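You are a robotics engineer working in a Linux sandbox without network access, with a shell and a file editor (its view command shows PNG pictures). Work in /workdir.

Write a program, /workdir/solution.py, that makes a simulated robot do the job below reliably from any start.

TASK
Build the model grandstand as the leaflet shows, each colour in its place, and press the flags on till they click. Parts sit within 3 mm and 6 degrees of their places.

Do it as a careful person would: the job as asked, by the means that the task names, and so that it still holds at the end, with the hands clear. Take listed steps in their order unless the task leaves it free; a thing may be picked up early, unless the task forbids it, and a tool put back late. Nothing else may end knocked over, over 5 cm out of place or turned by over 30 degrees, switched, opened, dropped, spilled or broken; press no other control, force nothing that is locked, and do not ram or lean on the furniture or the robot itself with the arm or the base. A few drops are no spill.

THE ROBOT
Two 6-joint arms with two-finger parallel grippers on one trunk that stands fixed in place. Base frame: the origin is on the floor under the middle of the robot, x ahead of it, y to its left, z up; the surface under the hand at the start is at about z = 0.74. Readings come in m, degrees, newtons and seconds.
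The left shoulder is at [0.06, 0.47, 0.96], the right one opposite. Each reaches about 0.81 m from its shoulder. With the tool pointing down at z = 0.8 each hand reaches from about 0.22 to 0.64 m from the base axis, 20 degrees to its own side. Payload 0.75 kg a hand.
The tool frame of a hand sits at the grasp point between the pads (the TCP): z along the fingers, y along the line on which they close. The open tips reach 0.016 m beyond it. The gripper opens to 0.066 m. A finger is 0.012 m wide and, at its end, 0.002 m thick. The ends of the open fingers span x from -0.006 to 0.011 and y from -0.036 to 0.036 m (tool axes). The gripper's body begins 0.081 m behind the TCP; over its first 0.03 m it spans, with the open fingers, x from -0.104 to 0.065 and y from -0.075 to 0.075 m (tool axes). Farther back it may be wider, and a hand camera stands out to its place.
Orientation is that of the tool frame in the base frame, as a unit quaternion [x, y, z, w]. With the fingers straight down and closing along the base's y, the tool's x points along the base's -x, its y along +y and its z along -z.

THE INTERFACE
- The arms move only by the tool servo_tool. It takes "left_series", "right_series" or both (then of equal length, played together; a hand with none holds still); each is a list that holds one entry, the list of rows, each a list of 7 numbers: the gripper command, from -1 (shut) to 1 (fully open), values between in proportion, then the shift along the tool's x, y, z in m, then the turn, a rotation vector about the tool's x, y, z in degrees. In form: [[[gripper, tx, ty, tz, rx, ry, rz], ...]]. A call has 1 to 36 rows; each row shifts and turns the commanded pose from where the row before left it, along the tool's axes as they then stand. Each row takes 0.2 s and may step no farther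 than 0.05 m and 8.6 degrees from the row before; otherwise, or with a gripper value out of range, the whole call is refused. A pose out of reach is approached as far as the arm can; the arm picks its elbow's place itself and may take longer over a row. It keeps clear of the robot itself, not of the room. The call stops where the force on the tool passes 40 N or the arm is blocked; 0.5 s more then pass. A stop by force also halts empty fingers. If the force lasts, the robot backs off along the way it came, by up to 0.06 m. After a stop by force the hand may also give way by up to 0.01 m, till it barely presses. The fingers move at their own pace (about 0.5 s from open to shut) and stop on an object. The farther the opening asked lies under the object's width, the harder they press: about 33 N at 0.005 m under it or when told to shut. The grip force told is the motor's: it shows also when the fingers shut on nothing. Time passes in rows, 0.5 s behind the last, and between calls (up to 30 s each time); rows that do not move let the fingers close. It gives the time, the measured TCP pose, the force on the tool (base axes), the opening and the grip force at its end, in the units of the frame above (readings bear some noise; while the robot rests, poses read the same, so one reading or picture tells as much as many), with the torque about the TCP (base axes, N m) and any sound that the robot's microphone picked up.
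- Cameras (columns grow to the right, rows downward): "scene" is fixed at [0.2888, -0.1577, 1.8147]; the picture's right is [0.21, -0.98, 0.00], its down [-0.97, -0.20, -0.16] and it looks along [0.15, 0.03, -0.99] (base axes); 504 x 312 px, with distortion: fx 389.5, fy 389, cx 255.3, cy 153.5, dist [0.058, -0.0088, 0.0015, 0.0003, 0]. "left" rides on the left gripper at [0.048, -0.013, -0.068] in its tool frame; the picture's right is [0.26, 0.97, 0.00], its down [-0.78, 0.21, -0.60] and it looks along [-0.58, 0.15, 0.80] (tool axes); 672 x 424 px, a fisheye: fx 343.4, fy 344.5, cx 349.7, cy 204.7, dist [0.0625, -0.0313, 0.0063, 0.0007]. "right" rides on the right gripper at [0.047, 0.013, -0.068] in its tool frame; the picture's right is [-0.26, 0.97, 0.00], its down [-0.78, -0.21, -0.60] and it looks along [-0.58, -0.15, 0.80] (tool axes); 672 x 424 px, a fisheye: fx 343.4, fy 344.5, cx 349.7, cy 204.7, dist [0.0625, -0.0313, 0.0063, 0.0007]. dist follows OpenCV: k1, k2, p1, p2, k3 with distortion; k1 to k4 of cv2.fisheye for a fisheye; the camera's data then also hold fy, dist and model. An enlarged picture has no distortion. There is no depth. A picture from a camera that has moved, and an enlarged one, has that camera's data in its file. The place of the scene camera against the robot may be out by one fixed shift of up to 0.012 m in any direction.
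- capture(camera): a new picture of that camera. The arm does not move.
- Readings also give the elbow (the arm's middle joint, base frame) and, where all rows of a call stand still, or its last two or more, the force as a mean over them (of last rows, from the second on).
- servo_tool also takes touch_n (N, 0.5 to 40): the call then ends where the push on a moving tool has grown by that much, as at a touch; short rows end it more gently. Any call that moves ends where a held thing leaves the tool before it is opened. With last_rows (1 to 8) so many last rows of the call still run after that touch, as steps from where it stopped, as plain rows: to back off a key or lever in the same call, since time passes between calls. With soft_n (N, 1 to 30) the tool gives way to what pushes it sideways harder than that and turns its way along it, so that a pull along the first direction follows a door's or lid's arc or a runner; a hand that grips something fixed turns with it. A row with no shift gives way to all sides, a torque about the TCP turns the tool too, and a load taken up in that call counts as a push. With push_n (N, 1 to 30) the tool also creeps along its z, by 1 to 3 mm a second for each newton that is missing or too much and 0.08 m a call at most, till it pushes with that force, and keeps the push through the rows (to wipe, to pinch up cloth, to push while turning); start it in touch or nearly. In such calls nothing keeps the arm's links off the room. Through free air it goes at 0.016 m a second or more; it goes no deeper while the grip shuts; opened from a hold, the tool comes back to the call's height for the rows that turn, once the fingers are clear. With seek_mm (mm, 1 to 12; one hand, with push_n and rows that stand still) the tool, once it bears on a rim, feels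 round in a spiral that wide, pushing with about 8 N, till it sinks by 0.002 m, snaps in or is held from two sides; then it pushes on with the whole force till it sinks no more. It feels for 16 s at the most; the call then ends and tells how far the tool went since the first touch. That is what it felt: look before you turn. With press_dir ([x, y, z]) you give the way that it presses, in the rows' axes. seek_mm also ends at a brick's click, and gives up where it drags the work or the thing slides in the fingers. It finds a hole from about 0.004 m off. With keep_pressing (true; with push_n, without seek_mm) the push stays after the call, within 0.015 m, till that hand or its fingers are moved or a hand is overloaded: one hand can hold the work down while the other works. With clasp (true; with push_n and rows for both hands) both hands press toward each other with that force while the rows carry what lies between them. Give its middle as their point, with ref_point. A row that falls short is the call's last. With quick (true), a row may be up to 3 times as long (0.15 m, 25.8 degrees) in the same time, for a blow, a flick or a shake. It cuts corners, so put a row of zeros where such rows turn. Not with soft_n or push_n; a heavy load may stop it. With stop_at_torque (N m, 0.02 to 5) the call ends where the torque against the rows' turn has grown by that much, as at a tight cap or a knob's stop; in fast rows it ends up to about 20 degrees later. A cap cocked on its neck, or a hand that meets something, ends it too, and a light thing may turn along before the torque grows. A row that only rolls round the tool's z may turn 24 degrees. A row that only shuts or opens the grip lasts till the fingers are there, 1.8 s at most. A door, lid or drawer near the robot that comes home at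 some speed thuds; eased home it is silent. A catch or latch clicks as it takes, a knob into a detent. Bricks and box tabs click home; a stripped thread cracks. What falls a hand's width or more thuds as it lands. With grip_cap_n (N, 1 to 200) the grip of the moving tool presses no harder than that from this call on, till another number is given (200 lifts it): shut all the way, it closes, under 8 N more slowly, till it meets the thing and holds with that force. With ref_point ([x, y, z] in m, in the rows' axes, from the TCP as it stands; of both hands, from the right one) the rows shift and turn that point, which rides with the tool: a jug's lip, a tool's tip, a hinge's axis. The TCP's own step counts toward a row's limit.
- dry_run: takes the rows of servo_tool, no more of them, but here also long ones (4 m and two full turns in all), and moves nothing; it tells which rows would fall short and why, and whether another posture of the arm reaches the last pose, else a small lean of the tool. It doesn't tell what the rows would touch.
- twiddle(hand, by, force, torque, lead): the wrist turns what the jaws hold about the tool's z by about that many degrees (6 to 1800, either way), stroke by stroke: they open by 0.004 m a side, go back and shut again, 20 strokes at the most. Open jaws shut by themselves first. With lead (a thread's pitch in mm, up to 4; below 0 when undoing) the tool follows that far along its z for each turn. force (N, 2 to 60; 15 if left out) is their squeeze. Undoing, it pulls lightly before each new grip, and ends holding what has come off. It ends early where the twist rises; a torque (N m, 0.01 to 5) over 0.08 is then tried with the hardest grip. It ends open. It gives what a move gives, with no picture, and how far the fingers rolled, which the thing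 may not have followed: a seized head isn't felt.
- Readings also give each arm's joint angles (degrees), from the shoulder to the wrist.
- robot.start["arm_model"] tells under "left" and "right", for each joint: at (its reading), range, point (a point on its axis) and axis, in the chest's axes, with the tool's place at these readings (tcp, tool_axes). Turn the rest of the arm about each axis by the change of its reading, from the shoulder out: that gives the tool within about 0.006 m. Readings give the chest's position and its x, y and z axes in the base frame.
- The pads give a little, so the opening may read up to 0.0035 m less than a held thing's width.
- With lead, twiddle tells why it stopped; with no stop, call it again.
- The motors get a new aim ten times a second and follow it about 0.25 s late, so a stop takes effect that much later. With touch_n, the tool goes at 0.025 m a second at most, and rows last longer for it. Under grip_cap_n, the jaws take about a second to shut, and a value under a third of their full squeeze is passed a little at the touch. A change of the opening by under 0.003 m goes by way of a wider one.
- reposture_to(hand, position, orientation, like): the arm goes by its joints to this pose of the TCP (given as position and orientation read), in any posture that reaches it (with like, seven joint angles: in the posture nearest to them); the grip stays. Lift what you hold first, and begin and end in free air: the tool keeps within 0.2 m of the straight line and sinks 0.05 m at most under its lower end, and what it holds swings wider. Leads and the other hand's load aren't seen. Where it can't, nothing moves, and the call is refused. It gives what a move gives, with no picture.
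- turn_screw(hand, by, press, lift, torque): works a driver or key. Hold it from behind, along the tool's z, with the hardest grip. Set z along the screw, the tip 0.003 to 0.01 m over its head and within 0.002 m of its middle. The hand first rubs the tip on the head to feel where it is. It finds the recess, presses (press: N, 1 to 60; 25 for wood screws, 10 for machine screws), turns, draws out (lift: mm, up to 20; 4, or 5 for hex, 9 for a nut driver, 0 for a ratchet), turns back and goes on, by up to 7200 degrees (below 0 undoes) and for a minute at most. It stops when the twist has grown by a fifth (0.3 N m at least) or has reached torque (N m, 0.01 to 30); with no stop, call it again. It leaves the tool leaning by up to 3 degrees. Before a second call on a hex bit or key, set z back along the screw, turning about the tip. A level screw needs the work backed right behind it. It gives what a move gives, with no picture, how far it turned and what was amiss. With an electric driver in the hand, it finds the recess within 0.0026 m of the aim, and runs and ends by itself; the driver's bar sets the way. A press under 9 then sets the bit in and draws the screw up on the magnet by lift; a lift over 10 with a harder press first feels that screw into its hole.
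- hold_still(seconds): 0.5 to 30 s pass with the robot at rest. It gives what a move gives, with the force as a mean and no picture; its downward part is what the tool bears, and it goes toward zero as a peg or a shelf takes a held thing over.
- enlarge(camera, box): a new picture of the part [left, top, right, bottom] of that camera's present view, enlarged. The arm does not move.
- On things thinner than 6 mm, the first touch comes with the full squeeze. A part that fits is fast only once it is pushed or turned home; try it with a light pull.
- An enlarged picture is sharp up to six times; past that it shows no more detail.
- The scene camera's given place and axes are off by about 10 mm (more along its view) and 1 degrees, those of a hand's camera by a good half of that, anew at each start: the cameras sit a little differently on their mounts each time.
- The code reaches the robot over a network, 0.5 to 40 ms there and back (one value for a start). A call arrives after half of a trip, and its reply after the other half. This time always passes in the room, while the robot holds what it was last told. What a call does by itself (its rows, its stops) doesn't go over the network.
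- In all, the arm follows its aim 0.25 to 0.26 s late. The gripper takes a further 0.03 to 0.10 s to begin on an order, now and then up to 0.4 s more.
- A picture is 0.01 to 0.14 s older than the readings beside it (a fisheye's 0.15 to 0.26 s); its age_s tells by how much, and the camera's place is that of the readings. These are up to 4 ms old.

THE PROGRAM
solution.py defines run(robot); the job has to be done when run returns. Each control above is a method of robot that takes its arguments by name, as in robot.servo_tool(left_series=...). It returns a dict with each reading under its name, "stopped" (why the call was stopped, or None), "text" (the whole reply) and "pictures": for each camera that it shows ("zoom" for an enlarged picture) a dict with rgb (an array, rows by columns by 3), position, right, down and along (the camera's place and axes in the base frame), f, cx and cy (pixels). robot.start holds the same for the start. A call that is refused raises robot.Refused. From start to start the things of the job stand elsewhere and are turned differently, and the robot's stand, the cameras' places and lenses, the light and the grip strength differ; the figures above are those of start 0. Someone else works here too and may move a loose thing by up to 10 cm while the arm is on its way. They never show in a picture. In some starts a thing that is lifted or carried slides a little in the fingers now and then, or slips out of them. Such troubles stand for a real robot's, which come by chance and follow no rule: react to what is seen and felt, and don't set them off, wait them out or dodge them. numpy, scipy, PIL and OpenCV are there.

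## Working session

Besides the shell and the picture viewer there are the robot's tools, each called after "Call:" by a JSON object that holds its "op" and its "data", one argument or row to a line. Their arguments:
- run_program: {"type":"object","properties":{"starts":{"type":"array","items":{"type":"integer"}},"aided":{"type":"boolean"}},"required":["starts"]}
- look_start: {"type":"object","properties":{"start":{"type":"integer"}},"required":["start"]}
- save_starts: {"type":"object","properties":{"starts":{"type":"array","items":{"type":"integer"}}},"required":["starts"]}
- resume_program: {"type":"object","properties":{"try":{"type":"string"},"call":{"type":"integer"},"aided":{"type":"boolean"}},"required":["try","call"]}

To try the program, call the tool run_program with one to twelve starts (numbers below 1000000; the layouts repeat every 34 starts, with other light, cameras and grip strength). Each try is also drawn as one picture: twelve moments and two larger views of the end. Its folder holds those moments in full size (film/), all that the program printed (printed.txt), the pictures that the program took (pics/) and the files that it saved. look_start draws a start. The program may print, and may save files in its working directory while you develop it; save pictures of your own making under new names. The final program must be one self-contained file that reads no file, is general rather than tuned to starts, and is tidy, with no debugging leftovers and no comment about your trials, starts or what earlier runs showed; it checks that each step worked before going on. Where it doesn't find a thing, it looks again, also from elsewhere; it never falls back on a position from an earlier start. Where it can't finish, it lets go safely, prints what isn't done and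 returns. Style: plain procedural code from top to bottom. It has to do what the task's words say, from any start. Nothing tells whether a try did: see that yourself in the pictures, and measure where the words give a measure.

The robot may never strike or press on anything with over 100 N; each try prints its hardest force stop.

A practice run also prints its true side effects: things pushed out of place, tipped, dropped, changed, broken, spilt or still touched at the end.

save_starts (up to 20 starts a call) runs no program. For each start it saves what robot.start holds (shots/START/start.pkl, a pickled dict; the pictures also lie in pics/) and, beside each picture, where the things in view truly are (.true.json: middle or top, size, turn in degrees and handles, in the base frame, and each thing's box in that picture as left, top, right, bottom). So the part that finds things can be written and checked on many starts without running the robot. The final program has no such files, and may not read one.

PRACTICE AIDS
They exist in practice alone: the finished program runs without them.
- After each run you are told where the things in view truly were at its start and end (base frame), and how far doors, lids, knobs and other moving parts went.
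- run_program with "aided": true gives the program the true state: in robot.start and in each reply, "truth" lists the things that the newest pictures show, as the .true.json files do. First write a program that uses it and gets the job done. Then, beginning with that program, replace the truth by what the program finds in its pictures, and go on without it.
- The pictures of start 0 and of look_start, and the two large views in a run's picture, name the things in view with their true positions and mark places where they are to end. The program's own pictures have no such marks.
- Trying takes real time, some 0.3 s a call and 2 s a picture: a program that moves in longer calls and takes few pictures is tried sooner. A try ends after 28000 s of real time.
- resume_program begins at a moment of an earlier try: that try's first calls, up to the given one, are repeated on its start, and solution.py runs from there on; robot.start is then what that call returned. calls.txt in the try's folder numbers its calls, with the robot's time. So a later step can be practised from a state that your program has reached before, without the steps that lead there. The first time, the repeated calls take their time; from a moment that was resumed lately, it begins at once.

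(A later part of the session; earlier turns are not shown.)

```bash
cd /workdir && cat src/j_job.py
```

```text
# ---------------------------------------------------------------- taking and leaving parts

def about_pad(part, shift_mm, turn_deg):
    """The covariance of a held part's twist, from standard deviations at the pads, in the tool's axes."""
    return spread_about(inv(part["local"]) @ pose(PAD), shift_mm, turn_deg)


def middle_of(part):
    return moved(place(part), part["shape"]["middle"])


def shows_paint(world, pic, part):
    """Whether the part's paint shows where the part is believed to be, as far as that place can be seen."""
    _, camera, blockers = view_of(world, pic, part)
    own = [s for s, paint in zip(part["shape"]["bulk"], part["shape"]["paints"]) if paint == "own"]
    points = moved(place(part), np.concatenate([s["middle"] + k * (s["corners"] - s["middle"]) for s in own for k in (0.3, 0.6)]))
    uv = to_pixels(pic, moved(inv(camera), points))
    uv = uv[in_picture(pic, uv, 2) & ~shaded(blockers, camera[:3, 3], points, 1 * MM)]
    return len(uv) < 5 or (paint_maps(tints(sample(smooth(pic), uv[None])), pic["camera"], [part["paint"]]) > 0).mean() > 0.25


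def inspect(world, arms, part, doubt, point=None, half=None):
    """Measures the kit, the part's support and the part in new pictures by the arms' cameras.
    Gives whether the part is there, or None where too little of its place shows."""
    pics = [take_picture(world, arm, point, half) for arm in arms]
    for pic in pics:
        observe_kit(world, pic)
    if part["support"] is not world["plate"] and part["support"]["built"]:
        observe(world, part["support"], pics)
    score = observe(world, part, pics, doubt)
    if score is not None:
        return bool(score > 0.62 or score > (0.42 if part["shape"]["frail"] else 0.5) and any(shows_paint(world, pic, part) for pic in pics))


def check_load(world, arms, part, point, half):
    """Measures how the part sits in the fingers, even if it has slid far."""
    for doubt in (about_pad(part, 4, 8), about_pad(part, (7, 1, 7), (6, 25, 6))):
        if part["clicked"] or inspect(world, arms, part, doubt, point, half) is not False:
            return
    need(False, f"the {part['name']} has shifted in the fingers")


def stand_off(world, arm, T):
    """The nearest pose above or behind a tool pose that leaves room for the errors of a long move."""
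    steps = np.array(list(itertools.product((0, 0.015, 0.03), (0, 0.01, 0.02, 0.035, 0.05))))
    Ts = np.array([raised(T @ pose((0, 0, -back)), height) for back, height in steps])
    room = clearance(arm_clouds(arm, Ts, arm["width"], arm["held"]), surroundings(world, arm, arm["held"]))
    return Ts[np.argmax(room.clip(None, 0.014) - steps @ (0.1, 0.05) - (joints_for(arm, Ts)[1] < 0))]


def opening(world, T, grasp, width):
    """How wide the fingers may open round a grasp at the tool pose T: the wider the better, if nothing is near."""
    Ts = np.array([T @ pose((0, 0, -share * grasp["back"])) for share in (0, 0.3, 0.6, 1)])
    near = [s for s in obstacles(world) + [s for arm in world["arms"] if arm["held"] for s in gripper_solids(place(arm["hand"]), arm["width"])]
            if norm(s["middle"] - T[:3, 3]) < s["radius"] + 0.12]
    widths = np.minimum(width + 2 * np.array([GAP, 6 * MM, 8 * MM, 10 * MM]), OPEN)
    room = np.array([clearance(hand_clouds(np.tile(Ts, (4, 1, 1)), widths.repeat(4)), [s]).reshape(4, 4).min(1) for s in near])
    return widths[(room > np.minimum(room[:, :1] - 0.3 * MM, 7 * MM)).all(0)].max()


def let_go(world, arm, T=None):
    """Takes the load off the arm, keeping the pads where the tool pose T puts them, opens the fingers a little
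    and draws them back."""
    part, grasp = arm["held"], arm["grasp"]
    drive(world, arm, place(arm["hand"])[None], False)
    if T is not None:
        settle(world, arm, T, 0.6, 5)
    arm["held"] = None
    if arm["grip"] == -1:
        set_fingers(world, arm, opening(world, place(arm["hand"]), grasp, max(grasp["width"], arm["width"])))
    if part and part["parent"] is arm["hand"]:
        attach(world, part, world["kit"])
    arm["grasp"] = None
    slide(world, arm, place(arm["hand"]) @ pose((0, 0, -grasp["back"])), 0.006)


def take(world, arm, part, grasp):
    """Grips a part that lies, stands or is held out by the other hand, and brings it clear."""
    other, shape, G = other_arm(world, arm), part["shape"], grasp["G"]
    wide = opening(world, place(part) @ G, grasp, grasp["width"])
    behind, doubt = G @ pose((0, 0, -grasp["back"])), spread_about(pose(shape["middle"]), 3, 4)
    part["tried"], part["lay"] = G, part["lay"] if other["held"] else inv(place(world["kit"])) @ place(part)

    def expect(condition, trouble):
        if not condition and not other["held"]:
            lose(world, part)
        need(condition, trouble)

    if not other["held"]:
        go_home(world, other)
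    if wide > arm["width"] and clearance(hand_clouds(place(arm["hand"])[None], wide), obstacles(world))[0] < 4 * MM:
        go_home(world, arm)
    set_fingers(world, arm, wide)
    travel(world, arm, stand_off(world, arm, place(part) @ behind))
    there = inspect(world, [arm], part, doubt)
    if shape["frail"]:
        there = inspect(world, [arm], part, doubt, middle_of(part), 0.04)
    expect(there is not False, f"the {part['name']} is no longer where it was")
    arm["grasp"] = grasp
    slide(world, arm, place(part) @ behind)
    settle(world, arm, place(part) @ behind, 1.5, 4)
    slide(world, arm, place(part) @ G @ pose((0, 0, -1 * MM)), 0.006)
    inspect(world, [arm], part, None, moved(place(arm["hand"]), PAD), 0.045)
    settle(world, arm, place(part) @ G, 0.7, 1.2)
    off = twist_of(inv(G @ pose(PAD)) @ inv(place(part)) @ place(arm["hand"]) @ pose(PAD))
    need(norm(off[:3]) < 3 * MM, f"the fingers don't get to the {part['name']}")
    set_fingers(world, arm, 0.0)
    expect(0.6 * grasp["narrow"] - 1 * MM < arm["width"] < grasp["width"] + 4 * MM, f"the fingers missed the {part['name']}")
    if arm["width"] + 1.5 * MM < (grasp["width"] + grasp["narrow"]) / 2:
        G = grasp["square"]
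    arm["held"] = part
    part["local"] = inv(G @ pose(PAD) @ from_twist(off * (1, 0, 1, 0.5, 1, 0)) @ pose(-PAD))
    assume(world, part, arm["hand"], part["local"], about_pad(part, (1, 0.4, 1), (1.5, 2.5, 1)))
    if other["held"]:
        let_go(world, other)
        go_home(world, other)
    else:
        slide(world, arm, raised(place(arm["hand"]), lift_of(part) + 4 * MM), 0.006, False)
    check_load(world, [arm], part, middle_of(part), 0.02 + 1.1 * shape["radius"])


def carry(world, arm, T):
    """Takes the held part to a pose, or a little off it where room is scarce."""
    go_home(world, other_arm(world, arm))
    travel(world, arm, stand_off(world, arm, T @ inv(arm["held"]["local"])))
    loosen(world, arm["held"], about_pad(arm["held"], 0.3, 0.5))


def set_down(world, arm, spot):
    """Rests the held part on a clear spot."""
    part = arm["held"]
    local = inv(place(world["kit"])) @ spot
    carry(world, arm, raised(spot, 20 * MM))
    for height, step in ((5 * MM, 0.005), (-2 * MM, 0.002)):
        inspect(world, [arm], part, about_pad(part, 4, 8))
        slide(world, arm, raised(place(world["kit"]) @ local, height) @ inv(part["local"]), step, height > 0)
    let_go(world, arm)
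    assume(world, part, world["kit"], local, spread_about(poses(local[:3, :3].T, part["shape"]["middle"]), (2, 2, 0.5), (1, 1, 2)))


def put_aside(world, arm):
    """Lets the held part go just above the mat, in whatever way brings it lowest."""
    part, kit, solids = arm["held"], place(world["kit"]), obstacles(world, arm["held"])
    R = np.concatenate([about(2, np.arange(0, 360, 45.0)) @ about(1, 180.0 - tilt) @ about(2, roll)
                        for tilt in (0, 30, 55) for roll in (0.0, 90.0, 180.0, 270.0)])
    Ts = (poses(R, moved(kit, MAT_SPOTS[::3])[:, None]) @ pose(-moved(part["local"], part["shape"]["middle"]))).reshape(-1, 4, 4)
    Ts = Ts[joints_for(arm, raised(Ts, 0.03))[1] > 8]
    lowest = np.min([cloud[..., 2].min(1) - pad for cloud, pad in arm_clouds(arm, Ts, arm["width"], part)], 0)
    heights = kit[2, 3] + (MAT + 3) * MM - lowest
    Ts = raised(Ts, heights)
    room = clearance(arm_clouds(arm, Ts, OPEN, part), standing(world, solids))
    T = Ts[np.argmin(heights - room + (joints_for(arm, Ts)[1] < 3) + 0.01 * Ts[:, 2, 2])]
    carry(world, arm, raised(T, 20 * MM) @ part["local"])
    slide(world, arm, T, 0.004, False)
    let_go(world, arm)
    lose(world, part)


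# ---------------------------------------------------------------- putting parts in

def off_goal(part, goal):
    """By how much each of the part's feet lies off its place, and by how many degrees it is turned."""
    feet, T = part["shape"]["feet"], inv(place(part["support"])) @ place(part)
    return moved(T, feet) - moved(goal, feet), norm(turn_of(inv(goal) @ T))


def sits_right(part, goal):
    """Whether a part is down in its place."""
    off, turn = off_goal(part, goal)
    return np.abs(off[:, 2]).max() < 1.9 * MM and np.linalg.norm(off, axis=1).max() < 2.6 * MM and turn < 5


def confirm(world, arms, part, goal):
    """Whether a part sits in its place, as the arms' cameras see it or else from other sides."""
    shape, sights = part["shape"], []
    for _ in range(3):
        if sights or not arms:
            assume(world, part, part["support"], goal, SNUG)
            points = moved(place(part), shape["skin"][thinned(np.arange(len(shape["skin"])), 30)[0]])
            arms = [arm for arm in world["arms"] if go_and_see(world, arm, points, 0.14 + shape["radius"], (35, 20, 55), [], sights)]
        loosen(world, part, spread(1, 1.5))
        there = inspect(world, arms, part, spread(3, 6), middle_of(part), 0.03 + 0.8 * shape["radius"])
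        if there and sits_right(part, goal):
            return True
        sights += [unit(middle_of(part) - place(arm["camera"])[:3, 3]) for arm in arms]
    attach(world, part, world["kit"])
    if not there or np.linalg.norm(off_goal(part, goal)[0], axis=1).max() > 2.6 * MM:
        lose(world, part)
    return False


def put_in(world, arm, spot):
    """Lines the held part up over a place, with the other camera looking on from the side, and puts it in."""
    part, helper = arm["held"], other_arm(world, arm)
    shape, sink, support = part["shape"], part["shape"]["sink"], part["support"]
    goal = inv(place(support)) @ spot

    def over(height, aside=(0, 0)):
        return place(support) @ pose((*aside, height)) @ goal

    def lower(*stops, step=0.0015, free=False):
        Ts = [place(arm["hand"])] + [within_reach(arm, over(*stop) @ inv(part["local"]), over(*stop)[:3, 3]) for stop in stops]
        drive(world, arm, np.concatenate([line(A, B, step) for A, B in zip(Ts, Ts[1:])]), free)
        if not free:
            loosen(world, arm["hand"], spread(0.7, 0.2))
            loosen(world, part, about_pad(part, 0.5, 1))
            loosen(world, world["plate"], CREEP)

    def measure():
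        check_load(world, watchers, part, moved(over(sink), (0, 0, 0.008)), 0.03 + 0.8 * shape["radius"])
        return off_goal(part, goal)

    def enters():
        lower((sink + 11 * MM, (-2 * MM, 0)), step=0.005, free=True)
        lower((sink + 7 * MM, (-2 * MM, 0)), (sink + 3.5 * MM,), free=True)
        off, turn = measure()
        if np.abs(off[:, :2]).max() > 1.2 * MM or turn > 2.5:
            lower((sink + 2.5 * MM,), free=True)
        aside = np.zeros(2)
        for depth in np.array([4.5, 5.5, 6, 6.5]) * MM:
            lower((sink + 0.5 * MM, aside), (sink - depth, aside))
            off, turn = measure()
            if off[:, 2].max() < sink - 2.6 * MM and turn < 6:
                return True
            aside = np.clip(aside - 0.6 * off[:, :2].mean(0), -2 * MM, 2 * MM)
        return False

    def goes_home():
        heights = []
        for press in np.array([2, 4, 7, 10, 13]) * MM:
            lower((-press,), step=0.002)
            heights.append(measure()[0][:, 2].max())
            stuck = len(heights) > 2 and heights[-1] > heights[-3] - 0.5 * MM
            if part["clicked"] if part["clicks"] else heights[-1] < (3 if stuck else 0.8) * MM:
                return True
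        return heights[-1] < 3 * MM

    carry(world, arm, over(lift_of(part)))
    points = np.concatenate([moved(over(height), shape["feet"]) for height in (sink + 1 * MM, sink + 12 * MM)])
    lowered = [s for height in (0, sink) for s in arm_solids(world, arm, over(height) @ inv(part["local"]))]
    sight = unit(points.mean(0) - moved(over(sink) @ inv(part["local"]), arm["camera"]["local"][:3, 3]))
    watchers = [arm] + [helper] * go_and_see(world, helper, points, 0.14 + 0.8 * shape["radius"], (30, 20, 42, 55), lowered, [sight])
    check_load(world, watchers, part, middle_of(part), 0.02 + 1.1 * shape["radius"])
    for last in (False, True):
        if enters() and goes_home() or part["clicked"]:
            break
        lower((lift_of(part),), step=0.005)
        need(not last, f"the {part['name']} doesn't go in")
    let_go(world, arm, over(0) @ inv(part["local"]) if part["shape"]["hold"][0, 2] > 0.05 else None)
    need(confirm(world, watchers, part, goal) or part["clicked"], f"the {part['name']} doesn't sit right")
    part.update(known=True, built=miss(goal, part["goal"], np.zeros((1, 3))) < 1 * MM)
    assume(world, part, support, part["goal"] if part["built"] else goal, SNUG)


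def review(world):
    """Looks over what shows of the model from the front; a part that no longer sits in its place is to be built again."""
    roofed = world["parts"][-1]["support"]["built"]
    built = [part for part in world["parts"] if part["built"] and not part["clicked"] and not (roofed and part["name"] == "wall")]
    points = moved(place(world["plate"]), np.array(list(itertools.product((-50, -20, 20), (-100, -40, 40, 100), (25, 70)))) * MM)
    arms = [arm for arm in world["arms"] if go_and_see(world, arm, points, 0.26, (25, 15, 35) if roofed else (50, 35, 65))]
    pics = [take_picture(world, arm, points.mean(0), 0.14) for arm in arms]
    for pic in pics:
        observe_kit(world, pic)
    scores = [observe(world, part, pics, spread(3, 6)) for part in built]
    for part, score in zip(built, scores):
        if score is not None and (score < 0.45 or not sits_right(part, part["goal"])):
            part["built"] = confirm(world, [], part, part["goal"])


# ---------------------------------------------------------------- the job

def swap(part, twin):
    """Lets two equal parts change roles."""
    for key in ("local", "parent", "slot", "known", "hints", "lay", "tried", "failed"):
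        part[key], twin[key] = twin[key], part[key]


def first_plan(world, part):
    """The plan for a part. Unless it is in a hand or on the plate, an equal one takes its turn if that is much easier."""
    if not part["known"]:
        find_again(world, part)
    step = plan(world, part, 7)
    if part["parent"] is world["kit"] and ground(world, moved(part["local"], part["shape"]["middle"])) < -5 * MM:
        for twin in world["parts"]:
            equal = twin is not part and twin["shape"] is part["shape"] and twin["paint"] == part["paint"]
            if equal and twin["known"] and not twin["built"] and step["cost"] > 9:
                swap(part, twin)
                other = plan(world, part, 7)
                if other["cost"] < step["cost"] - 2:
                    step = other
                else:
                    swap(part, twin)
    return step


def in_the_way(world, part):
    """A loose part that keeps the hands from another and can be laid aside, with the plan for that."""
    def without(parts, *gone):
        return [each for each in parts if all(each is not one for one in gone)]

    def helps(gone):
        return np.isfinite(plan(dict(world, parts=without(world["parts"], *gone)), part, 7)["cost"])

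    near = sorted((each for each in without(world["parts"], part) if each["known"] and not each["built"]),
                  key=lambda each: np.linalg.norm(moved(place(each), each["shape"]["skin"]) - middle_of(part), axis=1).min())[:5]
    if helps(gone := near):
        for each in near[::-1]:
            gone = without(gone, each) if helps(without(gone, each)) else gone
        for each in gone + without(near, *gone):
            step = plan(world, each, 0, ["rest"])
            if np.isfinite(step["cost"]):
                return each, step
    lose(world, part)
    part["steps"] += 3
    need(False, f"no hand can bring the {part['name']} to its place")


def next_step(world, part):
    """Does what comes next to get the part into its place."""
    for arm in world["arms"]:
        if arm["held"] and (arm["held"] is not part or sum(G is arm["grasp"]["G"] for G in part["failed"]) > 1):
            put_aside(world, arm)
    step, kinds = first_plan(world, part), KINDS
    if np.isinf(step["cost"]) and part["parent"] is world["kit"]:
        (part, step), kinds = in_the_way(world, part), ["rest"]
    need(np.isfinite(step["cost"]), f"no hand can move the {part['name']} on")
    arm = step["arm"]
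    if not arm["held"]:
        take(world, arm, part, step["grasp"])
        anew = plan(world, part, 12 if step["kind"] == "build" else 0, kinds)
        if np.isfinite(anew["cost"]):
            step = anew
        need(step is anew or miss(part["local"], inv(step["grasp"]["G"]), part["shape"]["corners"]) < 4 * MM,
             f"the {part['name']} sits badly in the fingers")
    if step["kind"] == "hand":
        carry(world, arm, step["spot"])
        take(world, step["taker"], part, step["regrasp"])
    elif step["kind"] == "rest":
        set_down(world, arm, step["spot"])
    else:
        put_in(world, arm, step["spot"])


def recover(world):
    """After a mishap: notes what the hands have lost, and draws the empty ones back."""
    for arm in world["arms"]:
        part, arm["held"] = arm["held"], None
        if part and arm["width"] > 1 * MM:
            send(world, arm, [], 2)
        if part and part["parent"] is arm["hand"]:
            if arm["width"] > 1 * MM:
                arm["held"] = part
            else:
                lose(world, part)
    for arm in world["arms"]:
        if arm["grasp"] and not arm["held"]:
            let_go(world, arm)


def attempt(world, action, *arguments):
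    """Does an action and, if it goes wrong, says so and gets the hands free. Gives whether it went well."""
    for round_number in range(3):
        try:
            if round_number:
                recover(world)
            else:
                action(world, *arguments)
            return round_number == 0
        except (RuntimeError, ValueError, IndexError, world["robot"].Refused) as trouble:
            print(trouble)
    return False


def next_part(world):
    """The first part, in the leaflet's order, that can be built now. One that has failed often waits for the rest."""
    ready = [part for part in world["parts"] if not part["built"] and part["steps"] < 16 and all(each["built"] for each in part["after"])]
    return min(ready, key=lambda part: part["steps"] // 8, default=None)


def build(world):
    """Builds part after part. A grasp that ended badly is noted, so that another is tried. The model is looked
    over before the roof goes on, and at the end."""
    roof = world["parts"][-1]["support"]
    while part := next_part(world):
        part["steps"] += 1
        if not attempt(world, next_step, part):
            part["failed"].append(part["tried"])
        if part["built"] and any(next_part(world) is each for each in (roof, None)):
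            attempt(world, review)


def run(robot):
    world = make_world(robot)
    if attempt(world, get_bearings) or attempt(world, get_bearings):
        attempt(world, survey, world["parts"])
        build(world)
    for arm in world["arms"]:
        if arm["held"]:
            attempt(world, put_aside, arm)
    for arm in world["arms"]:
        attempt(world, go_home, arm)
    for part in world["parts"]:
        if not part["built"] or part["clicks"] and not part["clicked"]:
            print(f"not done: the {part['name']} " + ("didn't click" if part["built"] else "is not in its place"))
```

```bash
cd /workdir && cat src/i_plan.py && cat src/c_arm.py
```

```text
# ---------------------------------------------------------------- choosing grasps

KINDS = ("build", "rest", "park", "hand")
MAT_SPOTS = np.array([(x, y, MAT) for x in (-160, -120, -30, 60) for y in range(-380, 400, 54)]) * MM


def places_along(a, b):
    """Places for a finger's pad between two edges."""
    insets = np.array([3, 4.5] if b - a < 0.02 else [4.5, 8]) * MM
    insets = insets[insets < (b - a) / 2 - 0.7 * MM]
    return np.r_[a + insets, b - insets, np.linspace(a, b, 2 * int((b - a) / 0.035) + 3)[1:-1]]


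def with_room(shape, grasps):
    """Those grasps in which the open hand keeps off the part, each with how far it backs off to be clear of it."""
    for back in (0, 0.012, 0.03):
        clouds = hand_clouds(grasps["G"] @ pose((0, 0, -back)), grasps["width"] + 2 * GAP)
        grasps = some(grasps, clearance(clouds, shape["bulk"]) > 2.2 * MM)
    skin = swept(inv(grasps["G"]), shape["skin"])
    between = np.where(np.abs(skin[..., 0] - PAD[0]) < 0.02, 0.016 - skin[..., 2], 0).max(1)
    return dict(grasps, back=np.maximum(between + 0.012, 0.03))


def grasps_of(shape):
    """All useful ways to pinch a part squarely: the tool's pose in the part's frame, the width between the fingers
    and a cost."""
    if "grasps" in shape:
        return shape["grasps"]
    pad = np.array([(-4.7, 0, 3.3), (4.7, 0, 3.3), (-3, 0, -2), (3, 0, -2), (0, 0, 1)]) * MM
    found = []
    for *spans, axis, turn, penalty in shape["pinches"]:
        low, high = np.array(spans).T * MM
        lines = [places_along(a, b) for a, b in zip(low, high)]
        lines[axis] = [(low[axis] + high[axis]) / 2]
        facing = np.roll(np.eye(3), axis - 1, axis=0)
        R = np.concatenate([facing @ about(1, np.arange(0, 360, 15.0)) @ about(2, flip) for flip in (0.0, 180.0)])
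        Gs = poses(R, np.array(list(itertools.product(*lines)))[:, None]).reshape(-1, 4, 4)
        inside = np.delete(np.minimum(swept(Gs, pad) - low, high - swept(Gs, pad)), axis, -1).min(-1)
        Gs = pose(turn=(0, 0, turn)) @ Gs
        cost = penalty + np.mean(np.clip(1 - inside / (2 * MM), 0, 2.5) ** 2, 1)
        cost += np.sum(((Gs[:, :3, 3] - shape["hold"][0]) / shape["hold"][1]) ** 2, 1)
        keep = cost < cost.min() + 3.5
        found.append((Gs[keep] @ pose(-PAD), np.full(keep.sum(), high[axis] - low[axis]), cost[keep]))
    Gs, width, cost = map(np.concatenate, zip(*found))
    shape["grasps"] = with_room(shape, dict(G=Gs, width=width, cost=cost, square=Gs, narrow=width))
    return shape["grasps"]


def slanted_grasps(shape):
    """Pinches that meet the part's faces at a slant. Each keeps the square one, and its width, that it may end as."""
    square, found = grasps_of(shape), []
    square = some(square, square["cost"] < square["cost"].min() + 1.5)
    for slant, axis, back in itertools.product((-24, -12, 12, 24), np.eye(3)[::2], (0, 2.5 * MM)):
        Gs = square["G"] @ pose(PAD, slant * axis) @ pose(-PAD - back * UP)
        x, y, z = np.moveaxis(swept(inv(Gs), shape["skin"]) - PAD, -1, 0)
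        touched = (np.abs(x) < 7 * MM) & (np.abs(z + 5 * MM) < 9 * MM)
        low, high = np.where(touched, y, 0).min(1), np.where(touched, y, 0).max(1)
        Gs[:, :3, 3] += Gs[:, :3, 1] * (low + high)[:, None] / 2
        cost = square["cost"] + 2 + abs(slant) / 6 + 0.5 * back / MM
        found.append(some(dict(square, G=Gs, width=np.maximum(high - low, square["width"]), cost=cost), high - low > 0.9 * square["width"]))
    return with_room(shape, {key: np.concatenate([each[key] for each in found]) for key in square})


def some(grasps, ids):
    return {key: value[ids] for key, value in grasps.items()}


def reach_costs(arm, Ts, back, lift):
    """What it costs the arm to come to each tool pose from behind and to leave it upward; infinite out of reach."""
    body = np.concatenate([piece["corners"] for piece, side, _ in gripper() if not side])
    cost = np.full(Ts.shape[:-2], np.inf)
    above = (Ts[..., 2, :3] @ body.T).min(-1) + Ts[..., 2, 3] > TABLE_TOP + 5 * MM
    Ts, back = Ts[above], np.broadcast_to(back, above.shape)[above]
    q, room = joints_for(arm, Ts)
    room = np.min([room] + [joints_for(arm, T)[1] for T in (Ts @ poses(np.eye(3), -back[:, None] * UP), raised(Ts, lift))], 0)
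    stretch = 2 * np.exp((14 + arm["bend"] - q[:, 2]).clip(None, 0) / 14)
    cost[above] = np.where(room > 0, 1.2 * np.exp(-room.clip(0) / 6) + stretch + 0.6 * (1 + Ts[:, 2, 2]), np.inf)
    return cost


def room_on_way(arm, Ts, grasps, lift, solids):
    """How near the hand comes to the solids on that way."""
    wide = grasps["width"] + 2 * GAP
    room = clearance(arm_clouds(arm, Ts, wide), solids)
    for share, height in ((0.3, 0), (0.6, 0), (1, 0), (0, lift / 2), (0, lift)):
        fits = room > -1 * MM
        if fits.any():
            on_way = raised(Ts @ poses(np.eye(3), -share * grasps["back"][:, None] * UP), height)[fits]
            room[fits] = np.minimum(room[fits], clearance(arm_clouds(arm, on_way, (wide if share else grasps["width"])[fits]), solids) - 2 * MM * share)
    return room


def room_costs(arm, Ts, grasps, lift, solids):
    """What it costs that the hand comes near other things, above all near those that a touch would tip over."""
    room = room_on_way(arm, Ts, grasps, lift, solids)
    cost = np.where(room > -1 * MM, 2.5 * np.exp(-room / (1.5 * MM)) + np.exp(-room / (8 * MM)), np.inf)
    fits, frail = np.isfinite(cost), [s for s in solids if s["frail"]]
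    if frail and fits.any():
        cost[fits] += 10 * np.exp(-room_on_way(arm, Ts[fits], some(grasps, fits), lift, frail) / (4 * MM))
    return cost


def costs_at(arm, T, grasps, lift, solids, most=500):
    """For each grasp, what it costs the arm to take the part from the pose T, or to leave it there."""
    Ts = T @ grasps["G"]
    cost = reach_costs(arm, Ts, grasps["back"], lift)
    order = np.argsort(cost + grasps["cost"])[:np.isfinite(cost).sum()]
    out = np.full(len(Ts), np.inf)
    for first in range(0, len(order), 300):
        if np.isfinite(out).sum() < most:
            ids = order[first:first + 300]
            out[ids] = cost[ids] + room_costs(arm, Ts[ids], some(grasps, ids), lift, solids)
    return out


def alike(Gs, G, turn):
    """Which of the grasps pinch the part near where G does, and are turned less than about so many degrees from it."""
    apart = np.linalg.norm(Gs[:, :3, 3] + Gs[:, :3, :3] @ PAD - moved(G, PAD), axis=1)
    return (np.abs(Gs[:, :3, :3] - G[:3, :3]).max((1, 2)) < np.radians(turn)) & (apart < 0.02)


def varied(grasps, cost, count):
    """The cheapest grasps, passing over those much like a cheaper one."""
    cost, ids = cost.copy(), []
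    while len(ids) < count and np.isfinite(cost).any():
        ids.append(cost.argmin())
        cost[alike(grasps["G"], grasps["G"][ids[-1]], 6)] = np.inf
    return np.array(ids, int)


def goals_of(part):
    return [part["goal"] @ pose(turn=(0, 0, turn)) for turn in part["shape"]["turns"]]


def lift_of(part):
    return part["shape"]["sink"] + 18 * MM


def free_spots(world, part, solids):
    """Poses in which the part can rest on clear places of the mat."""
    shape = part["shape"]
    rests = [rest for rest in shape["rests"] if shape["stands"] or rest[2, 2] < 0.9]
    Ts = poses(about(2, np.arange(0, 360, 30.0)), MAT_SPOTS[:, None]).reshape(-1, 1, 4, 4) @ rests
    Ts = place(world["kit"]) @ Ts.reshape(-1, 4, 4)
    return Ts[clearance([(swept(Ts, shape["skin"]), 0.0)], standing(world, solids)) > 0.018]


def vacant_places(world, part):
    """The places on the base plate that wait for parts of the same shape."""
    return np.array([place(other["support"]) @ goal for other in world["parts"] for goal in goals_of(other)
                     if other["shape"] is part["shape"] and other is not part and not other["built"]]).reshape(-1, 4, 4)


def air_spots(part):
    """Poses in free air between the two arms."""
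    turns = Rotation.create_group("I").as_matrix()
    turns = np.concatenate([about(2, np.arange(0, 360, 30.0)), turns])
    middles = np.array([(x, y, z) for x in (0.32, 0.4) for y in (-0.08, 0.0, 0.08) for z in (0.87, 0.93)])
    return (poses(turns, middles[:, None]) @ pose(-part["shape"]["middle"])).reshape(-1, 4, 4)


def hands_apart(first, second):
    """The room between two hands on one part, for each pair of their grasps."""
    room = np.zeros((len(first["G"]), len(second["G"])))
    for k, (G, width, back) in enumerate(zip(first["G"], first["width"], first["back"])):
        solids = gripper_solids(G, width + GAP) + gripper_solids(G @ pose((0, 0, -back / 2)), width + 2 * GAP)
        room[k] = np.min([clearance(hand_clouds(second["G"] @ poses(np.eye(3), -share * second["back"][:, None] * UP),
                                                second["width"] + 2 * GAP), solids) for share in (0, 0.5, 1)], 0)
    return room


def best_relay(part, giver, first, taker, second, spots, kind, solids):
    """The cheapest way to pass the part from one of the first grasps to one of the second, at one of the spots.
    A part that can't tip over may be let go a little above the mat."""
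    in_air, drop = kind == "hand", 3 * MM * (kind == "rest" and not part["shape"]["frail"])
    first, second = (some(grasps, varied(grasps, grasps["cost"], 60 if in_air else 120)) for grasps in (first, second))
    if not (len(first["G"]) and len(second["G"]) and len(spots)):
        return dict(kind=kind, cost=np.inf)
    pair = first["cost"][:, None] + second["cost"]
    if in_air:
        room = hands_apart(first, second)
        pair = pair + 1.5 + np.where(room > 2 * MM, 3 * np.exp(-room / (6 * MM)), np.inf)
    lift = 0.0 if in_air else lift_of(part)
    give, take = (reach_costs(arm, spots[:, None] @ grasps["G"], grasps["back"], lift) for arm, grasps in ((giver, first), (taker, second)))
    extra = 1.5 + (1 - spots[:, 2, 2]) * (0.3 if in_air else 1)
    best = dict(cost=np.inf)
    bounds = np.array([(pair + a[:, None] + b).min() for a, b in zip(give, take)]) + extra
    for k in np.argsort(bounds)[:60]:
        if bounds[k] + 0.8 >= best["cost"]:
            break
        if in_air and clearance([(swept(spots[k:k + 1], part["shape"]["skin"]), 0.0)], solids)[0] < 0.025:
            continue
        for arm, grasps, cost, spot in ((giver, first, give[k], raised(spots[k], drop)), (taker, second, take[k], spots[k])):
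            ids = np.flatnonzero(np.isfinite(cost))
            cost[ids] += room_costs(arm, spot @ grasps["G"][ids], some(grasps, ids), lift, solids)
        total = pair + give[k][:, None] + take[k] + extra[k]
        i, j = np.unravel_index(total.argmin(), total.shape)
        if total[i, j] < best["cost"]:
            best = dict(cost=total[i, j], arm=giver, grasp=some(first, i), spot=spots[k], taker=taker, regrasp=some(second, j))
    return dict(best, kind=kind)


def relays(world, part, takes, costs_on, solids):
    """Plans that change the grip: the part is rested, parked in a vacant place or handed over, and then taken
    with a grasp that has the given costs from there on."""
    places = dict(rest=free_spots(world, part, solids), park=vacant_places(world, part), hand=air_spots(part))
    return [best_relay(part, arm, own, taker, dict(grasps_of(part["shape"]), cost=cost), spots, kind, solids)
            for taker, cost in zip(world["arms"], costs_on) for arm, own in takes for kind, spots in places.items()
            if kind != "hand" or arm is not taker]


def ways_to_take(world, part, grasps, solids):
    """For each arm that can take the part, or for the one that holds it, the grasps with their costs."""
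    for arm in world["arms"]:
        if arm["held"] is part:
            return [(arm, some(dict(arm["grasp"], G=inv(part["local"]), cost=np.float64(0)), None))]
    costs = [grasps["cost"] + costs_at(arm, place(part), grasps, lift_of(part), solids, 1500) for arm in world["arms"]]
    return [(arm, some(dict(grasps, cost=cost), np.isfinite(cost))) for arm, cost in zip(world["arms"], costs) if np.isfinite(cost).any()]


def plan(world, part, good_enough, kinds=KINDS):
    """How to get a part on toward its place: the arm and the grasp that take it, the spot to bring it to, and the
    cost, which is infinite if there is no way. Unless it can go straight there at a cost that is good enough,
    changes of grip are weighed too, and after them slanted grasps."""
    def wary(grasps):
        return dict(grasps, cost=grasps["cost"] + 2 * sum(alike(grasps["G"], G, 22) for G in part["failed"]))

    def best():
        return min([each for each in plans if each["kind"] in kinds], key=lambda each: each["cost"], default=dict(cost=np.inf))

    grasps, solids, lift = wary(grasps_of(part["shape"])), obstacles(world, part), lift_of(part)
    goals = [place(part["support"]) @ goal for goal in goals_of(part)]
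    takes, plans = ways_to_take(world, part, grasps, solids), []
    for (arm, own), goal in itertools.product(takes, goals):
        cost = own["cost"] + costs_at(arm, goal, own, lift, solids, 200)
        plans.append(dict(cost=cost.min(), arm=arm, grasp=some(own, cost.argmin()), spot=goal, kind="build"))
    if best()["cost"] > good_enough:
        placing = grasps["cost"] + [np.min([costs_at(arm, goal, grasps, lift, solids, 400) for goal in goals], 0) for arm in world["arms"]]
        plans += relays(world, part, takes, placing, solids)
        if best()["cost"] > 18 and part["parent"] is world["kit"]:
            slanted = ways_to_take(world, part, wary(slanted_grasps(part["shape"])), solids)
            plans += relays(world, part, slanted, placing, solids)
            takes += slanted
    if best()["cost"] > 20 and part["shape"]["stands"]:
        righting = np.where(grasps["G"][:, 2, 2] < -0.6, 12 + grasps["cost"], np.inf)
        plans += relays(world, part, takes, [righting] * 2, solids)
    return best()


# ---------------------------------------------------------------- the arms

def about(axis, degrees):
    """Rotation matrices about the x, y or z axis (0, 1, 2)."""
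    angle = np.radians(degrees)
    R = np.zeros(np.shape(angle) + (3, 3))
    i, j = (axis + 1) % 3, (axis + 2) % 3
    R[..., axis, axis] = 1
    R[..., i, i] = R[..., j, j] = np.cos(angle)
    R[..., j, i], R[..., i, j] = np.sin(angle), -np.sin(angle)
    return R


def poses(rotations, shifts):
    T = np.zeros(np.broadcast_shapes(rotations.shape[:-2], np.shape(shifts)[:-1]) + (4, 4))
    T[..., :3, :3], T[..., :3, 3], T[..., 3, 3] = rotations, shifts, 1
    return T


def tool_reading(reply, name):
    return poses(Rotation.from_quat(reply[name + "_orientation"]).as_matrix(), reply[name + "_position"])


def camera_reading(pic):
    return poses(Rotation.from_matrix(np.c_[pic["right"], pic["down"], pic["along"]]).as_matrix(), pic["position"])


def arm_build(start, name):
    """The lengths and limits of an arm."""
    model = start["arm_model"][name]
    points = np.array(model["point"] + [model["tcp"]])
    upper = points[3] - points[1]
    outward = np.cross(model["axis"][1], UP)
    return dict(name=name, side=model["axis"][0][2], shoulder=points[1] + start["chest position"],
                upper=norm(upper), bend=np.degrees(np.arctan2(upper @ outward, upper[2])) - model["at"][1],
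                fore=norm(points[5] - points[3]), stem=norm(points[7] - points[5]),
                limits=np.delete(model["range"], 2, axis=0))


def forward(arm, q):
    """Tool poses, elbows, wrists and the axes of the four loaded joints, for joint angles."""
    q = np.asarray(q, float) * (arm["side"], 1, 1, arm["side"], 1, arm["side"])
    waist = about(2, q[..., 0])
    fore = waist @ about(1, q[..., 1] + q[..., 2])
    rolled = fore @ about(2, q[..., 3])
    tool = rolled @ about(1, q[..., 4]) @ about(2, q[..., 5])
    elbow = arm["shoulder"] + arm["upper"] * (waist @ about(1, q[..., 1] + arm["bend"]))[..., 2]
    wrist = elbow + arm["fore"] * fore[..., 2]
    axes = waist[..., 1], waist[..., 1], arm["side"] * fore[..., 2], rolled[..., 1]
    return poses(tool, wrist + arm["stem"] * tool[..., 2]), elbow, wrist, axes


def joints_for(arm, T):
    """Joint angles for tool poses, and by how many degrees they keep off the arm's limits."""
    reach = T[..., :3, 3] - arm["stem"] * T[..., :3, 2] - arm["shoulder"]
    out, far = np.hypot(reach[..., 0], reach[..., 1]), np.linalg.norm(reach, axis=-1)
    a, b = arm["upper"], arm["fore"]
    waist = np.degrees(np.arctan2(reach[..., 1], reach[..., 0]))
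    line = np.degrees(np.arctan2(out, reach[..., 2]))
    upper = line - np.degrees(np.arccos(np.clip((a * a + far * far - b * b) / (2 * a * far), -1, 1)))
    fore = line + np.degrees(np.arccos(np.clip((b * b + far * far - a * a) / (2 * b * far), -1, 1)))
    R = np.swapaxes(about(2, waist) @ about(1, fore), -1, -2) @ T[..., :3, :3]
    roll = np.degrees(np.arctan2(R[..., 1, 2], R[..., 0, 2]))
    pitch = np.degrees(np.arccos(np.clip(R[..., 2, 2], -1, 1)))
    spin = np.degrees(np.arctan2(R[..., 2, 1], -R[..., 2, 0]))
    side, lift = arm["side"], upper - arm["bend"]
    q = np.stack([side * waist, lift, fore - lift, side * roll, pitch, side * spin], -1)
    room = np.minimum(q - arm["limits"][:, 0], arm["limits"][:, 1] - q).min(-1) - 4
    return q, np.minimum.reduce([room, fore - upper - 14, pitch - 12, 110 - np.abs(roll), (out - 0.15) * 200])


def joint_errors(arm, q, errors):
    """By how much the joints truly stand off their readings: an offset, and a sag under the arm's weight."""
    T, elbow, wrist, axes = forward(arm, q)
    levers = (wrist - arm["shoulder"]) / 0.4, (wrist - elbow) / 0.3, T[..., :3, 2], T[..., :3, 2]
    sag = np.zeros(np.shape(q))
    sag[..., 1:5] = errors[9:] * np.stack([np.cross(lever, axis)[..., 2] for lever, axis in zip(levers, axes)], -1)
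    return errors[3:9] + sag


def true_tool(arm, errors):
    """Where the tool truly is, if the arm has these errors: a shift of its root (3), offsets (6) and sags (4)."""
    return pose(errors[:3]) @ forward(arm, arm["joints"] + joint_errors(arm, arm["joints"], errors))[0]


def readings_for(arm, T):
    """The joint readings at which the tool truly has the poses T."""
    q = joints_for(arm, pose(-arm["errors"][:3]) @ T @ inv(arm["hand"]["local"]))[0]
    return q - joint_errors(arm, q - joint_errors(arm, q, arm["errors"]), arm["errors"])


def within_reach(arm, T, pivot):
    """The tool pose, tilted about a point by as little as keeps the arm off its full stretch."""
    wrist = moved(T, (0, 0, -arm["stem"]))
    axis = unit(np.cross(wrist - pivot, arm["shoulder"] - wrist))
    Ts = np.array([pose(pivot, angle * axis) @ pose(-pivot) @ T for angle in np.arange(0, 15, 0.2)])
    q = readings_for(arm, Ts)
    return Ts[np.argmax(np.minimum(arm["limits"][1, 1] - 2 - q[:, 1], q[:, 2] - arm["bend"] - 13).clip(None, 0))]


def droop(arm, q):
    """How far the commands must lie off the joints to bear the arm's weight."""
    out = np.zeros(np.shape(q))
    out[..., 1] = -1.2 * np.sin(np.radians(q[..., 1] + arm["bend"]))
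    out[..., 2] = -0.5 * np.sin(np.radians(q[..., 1] + q[..., 2]))
    return out
```

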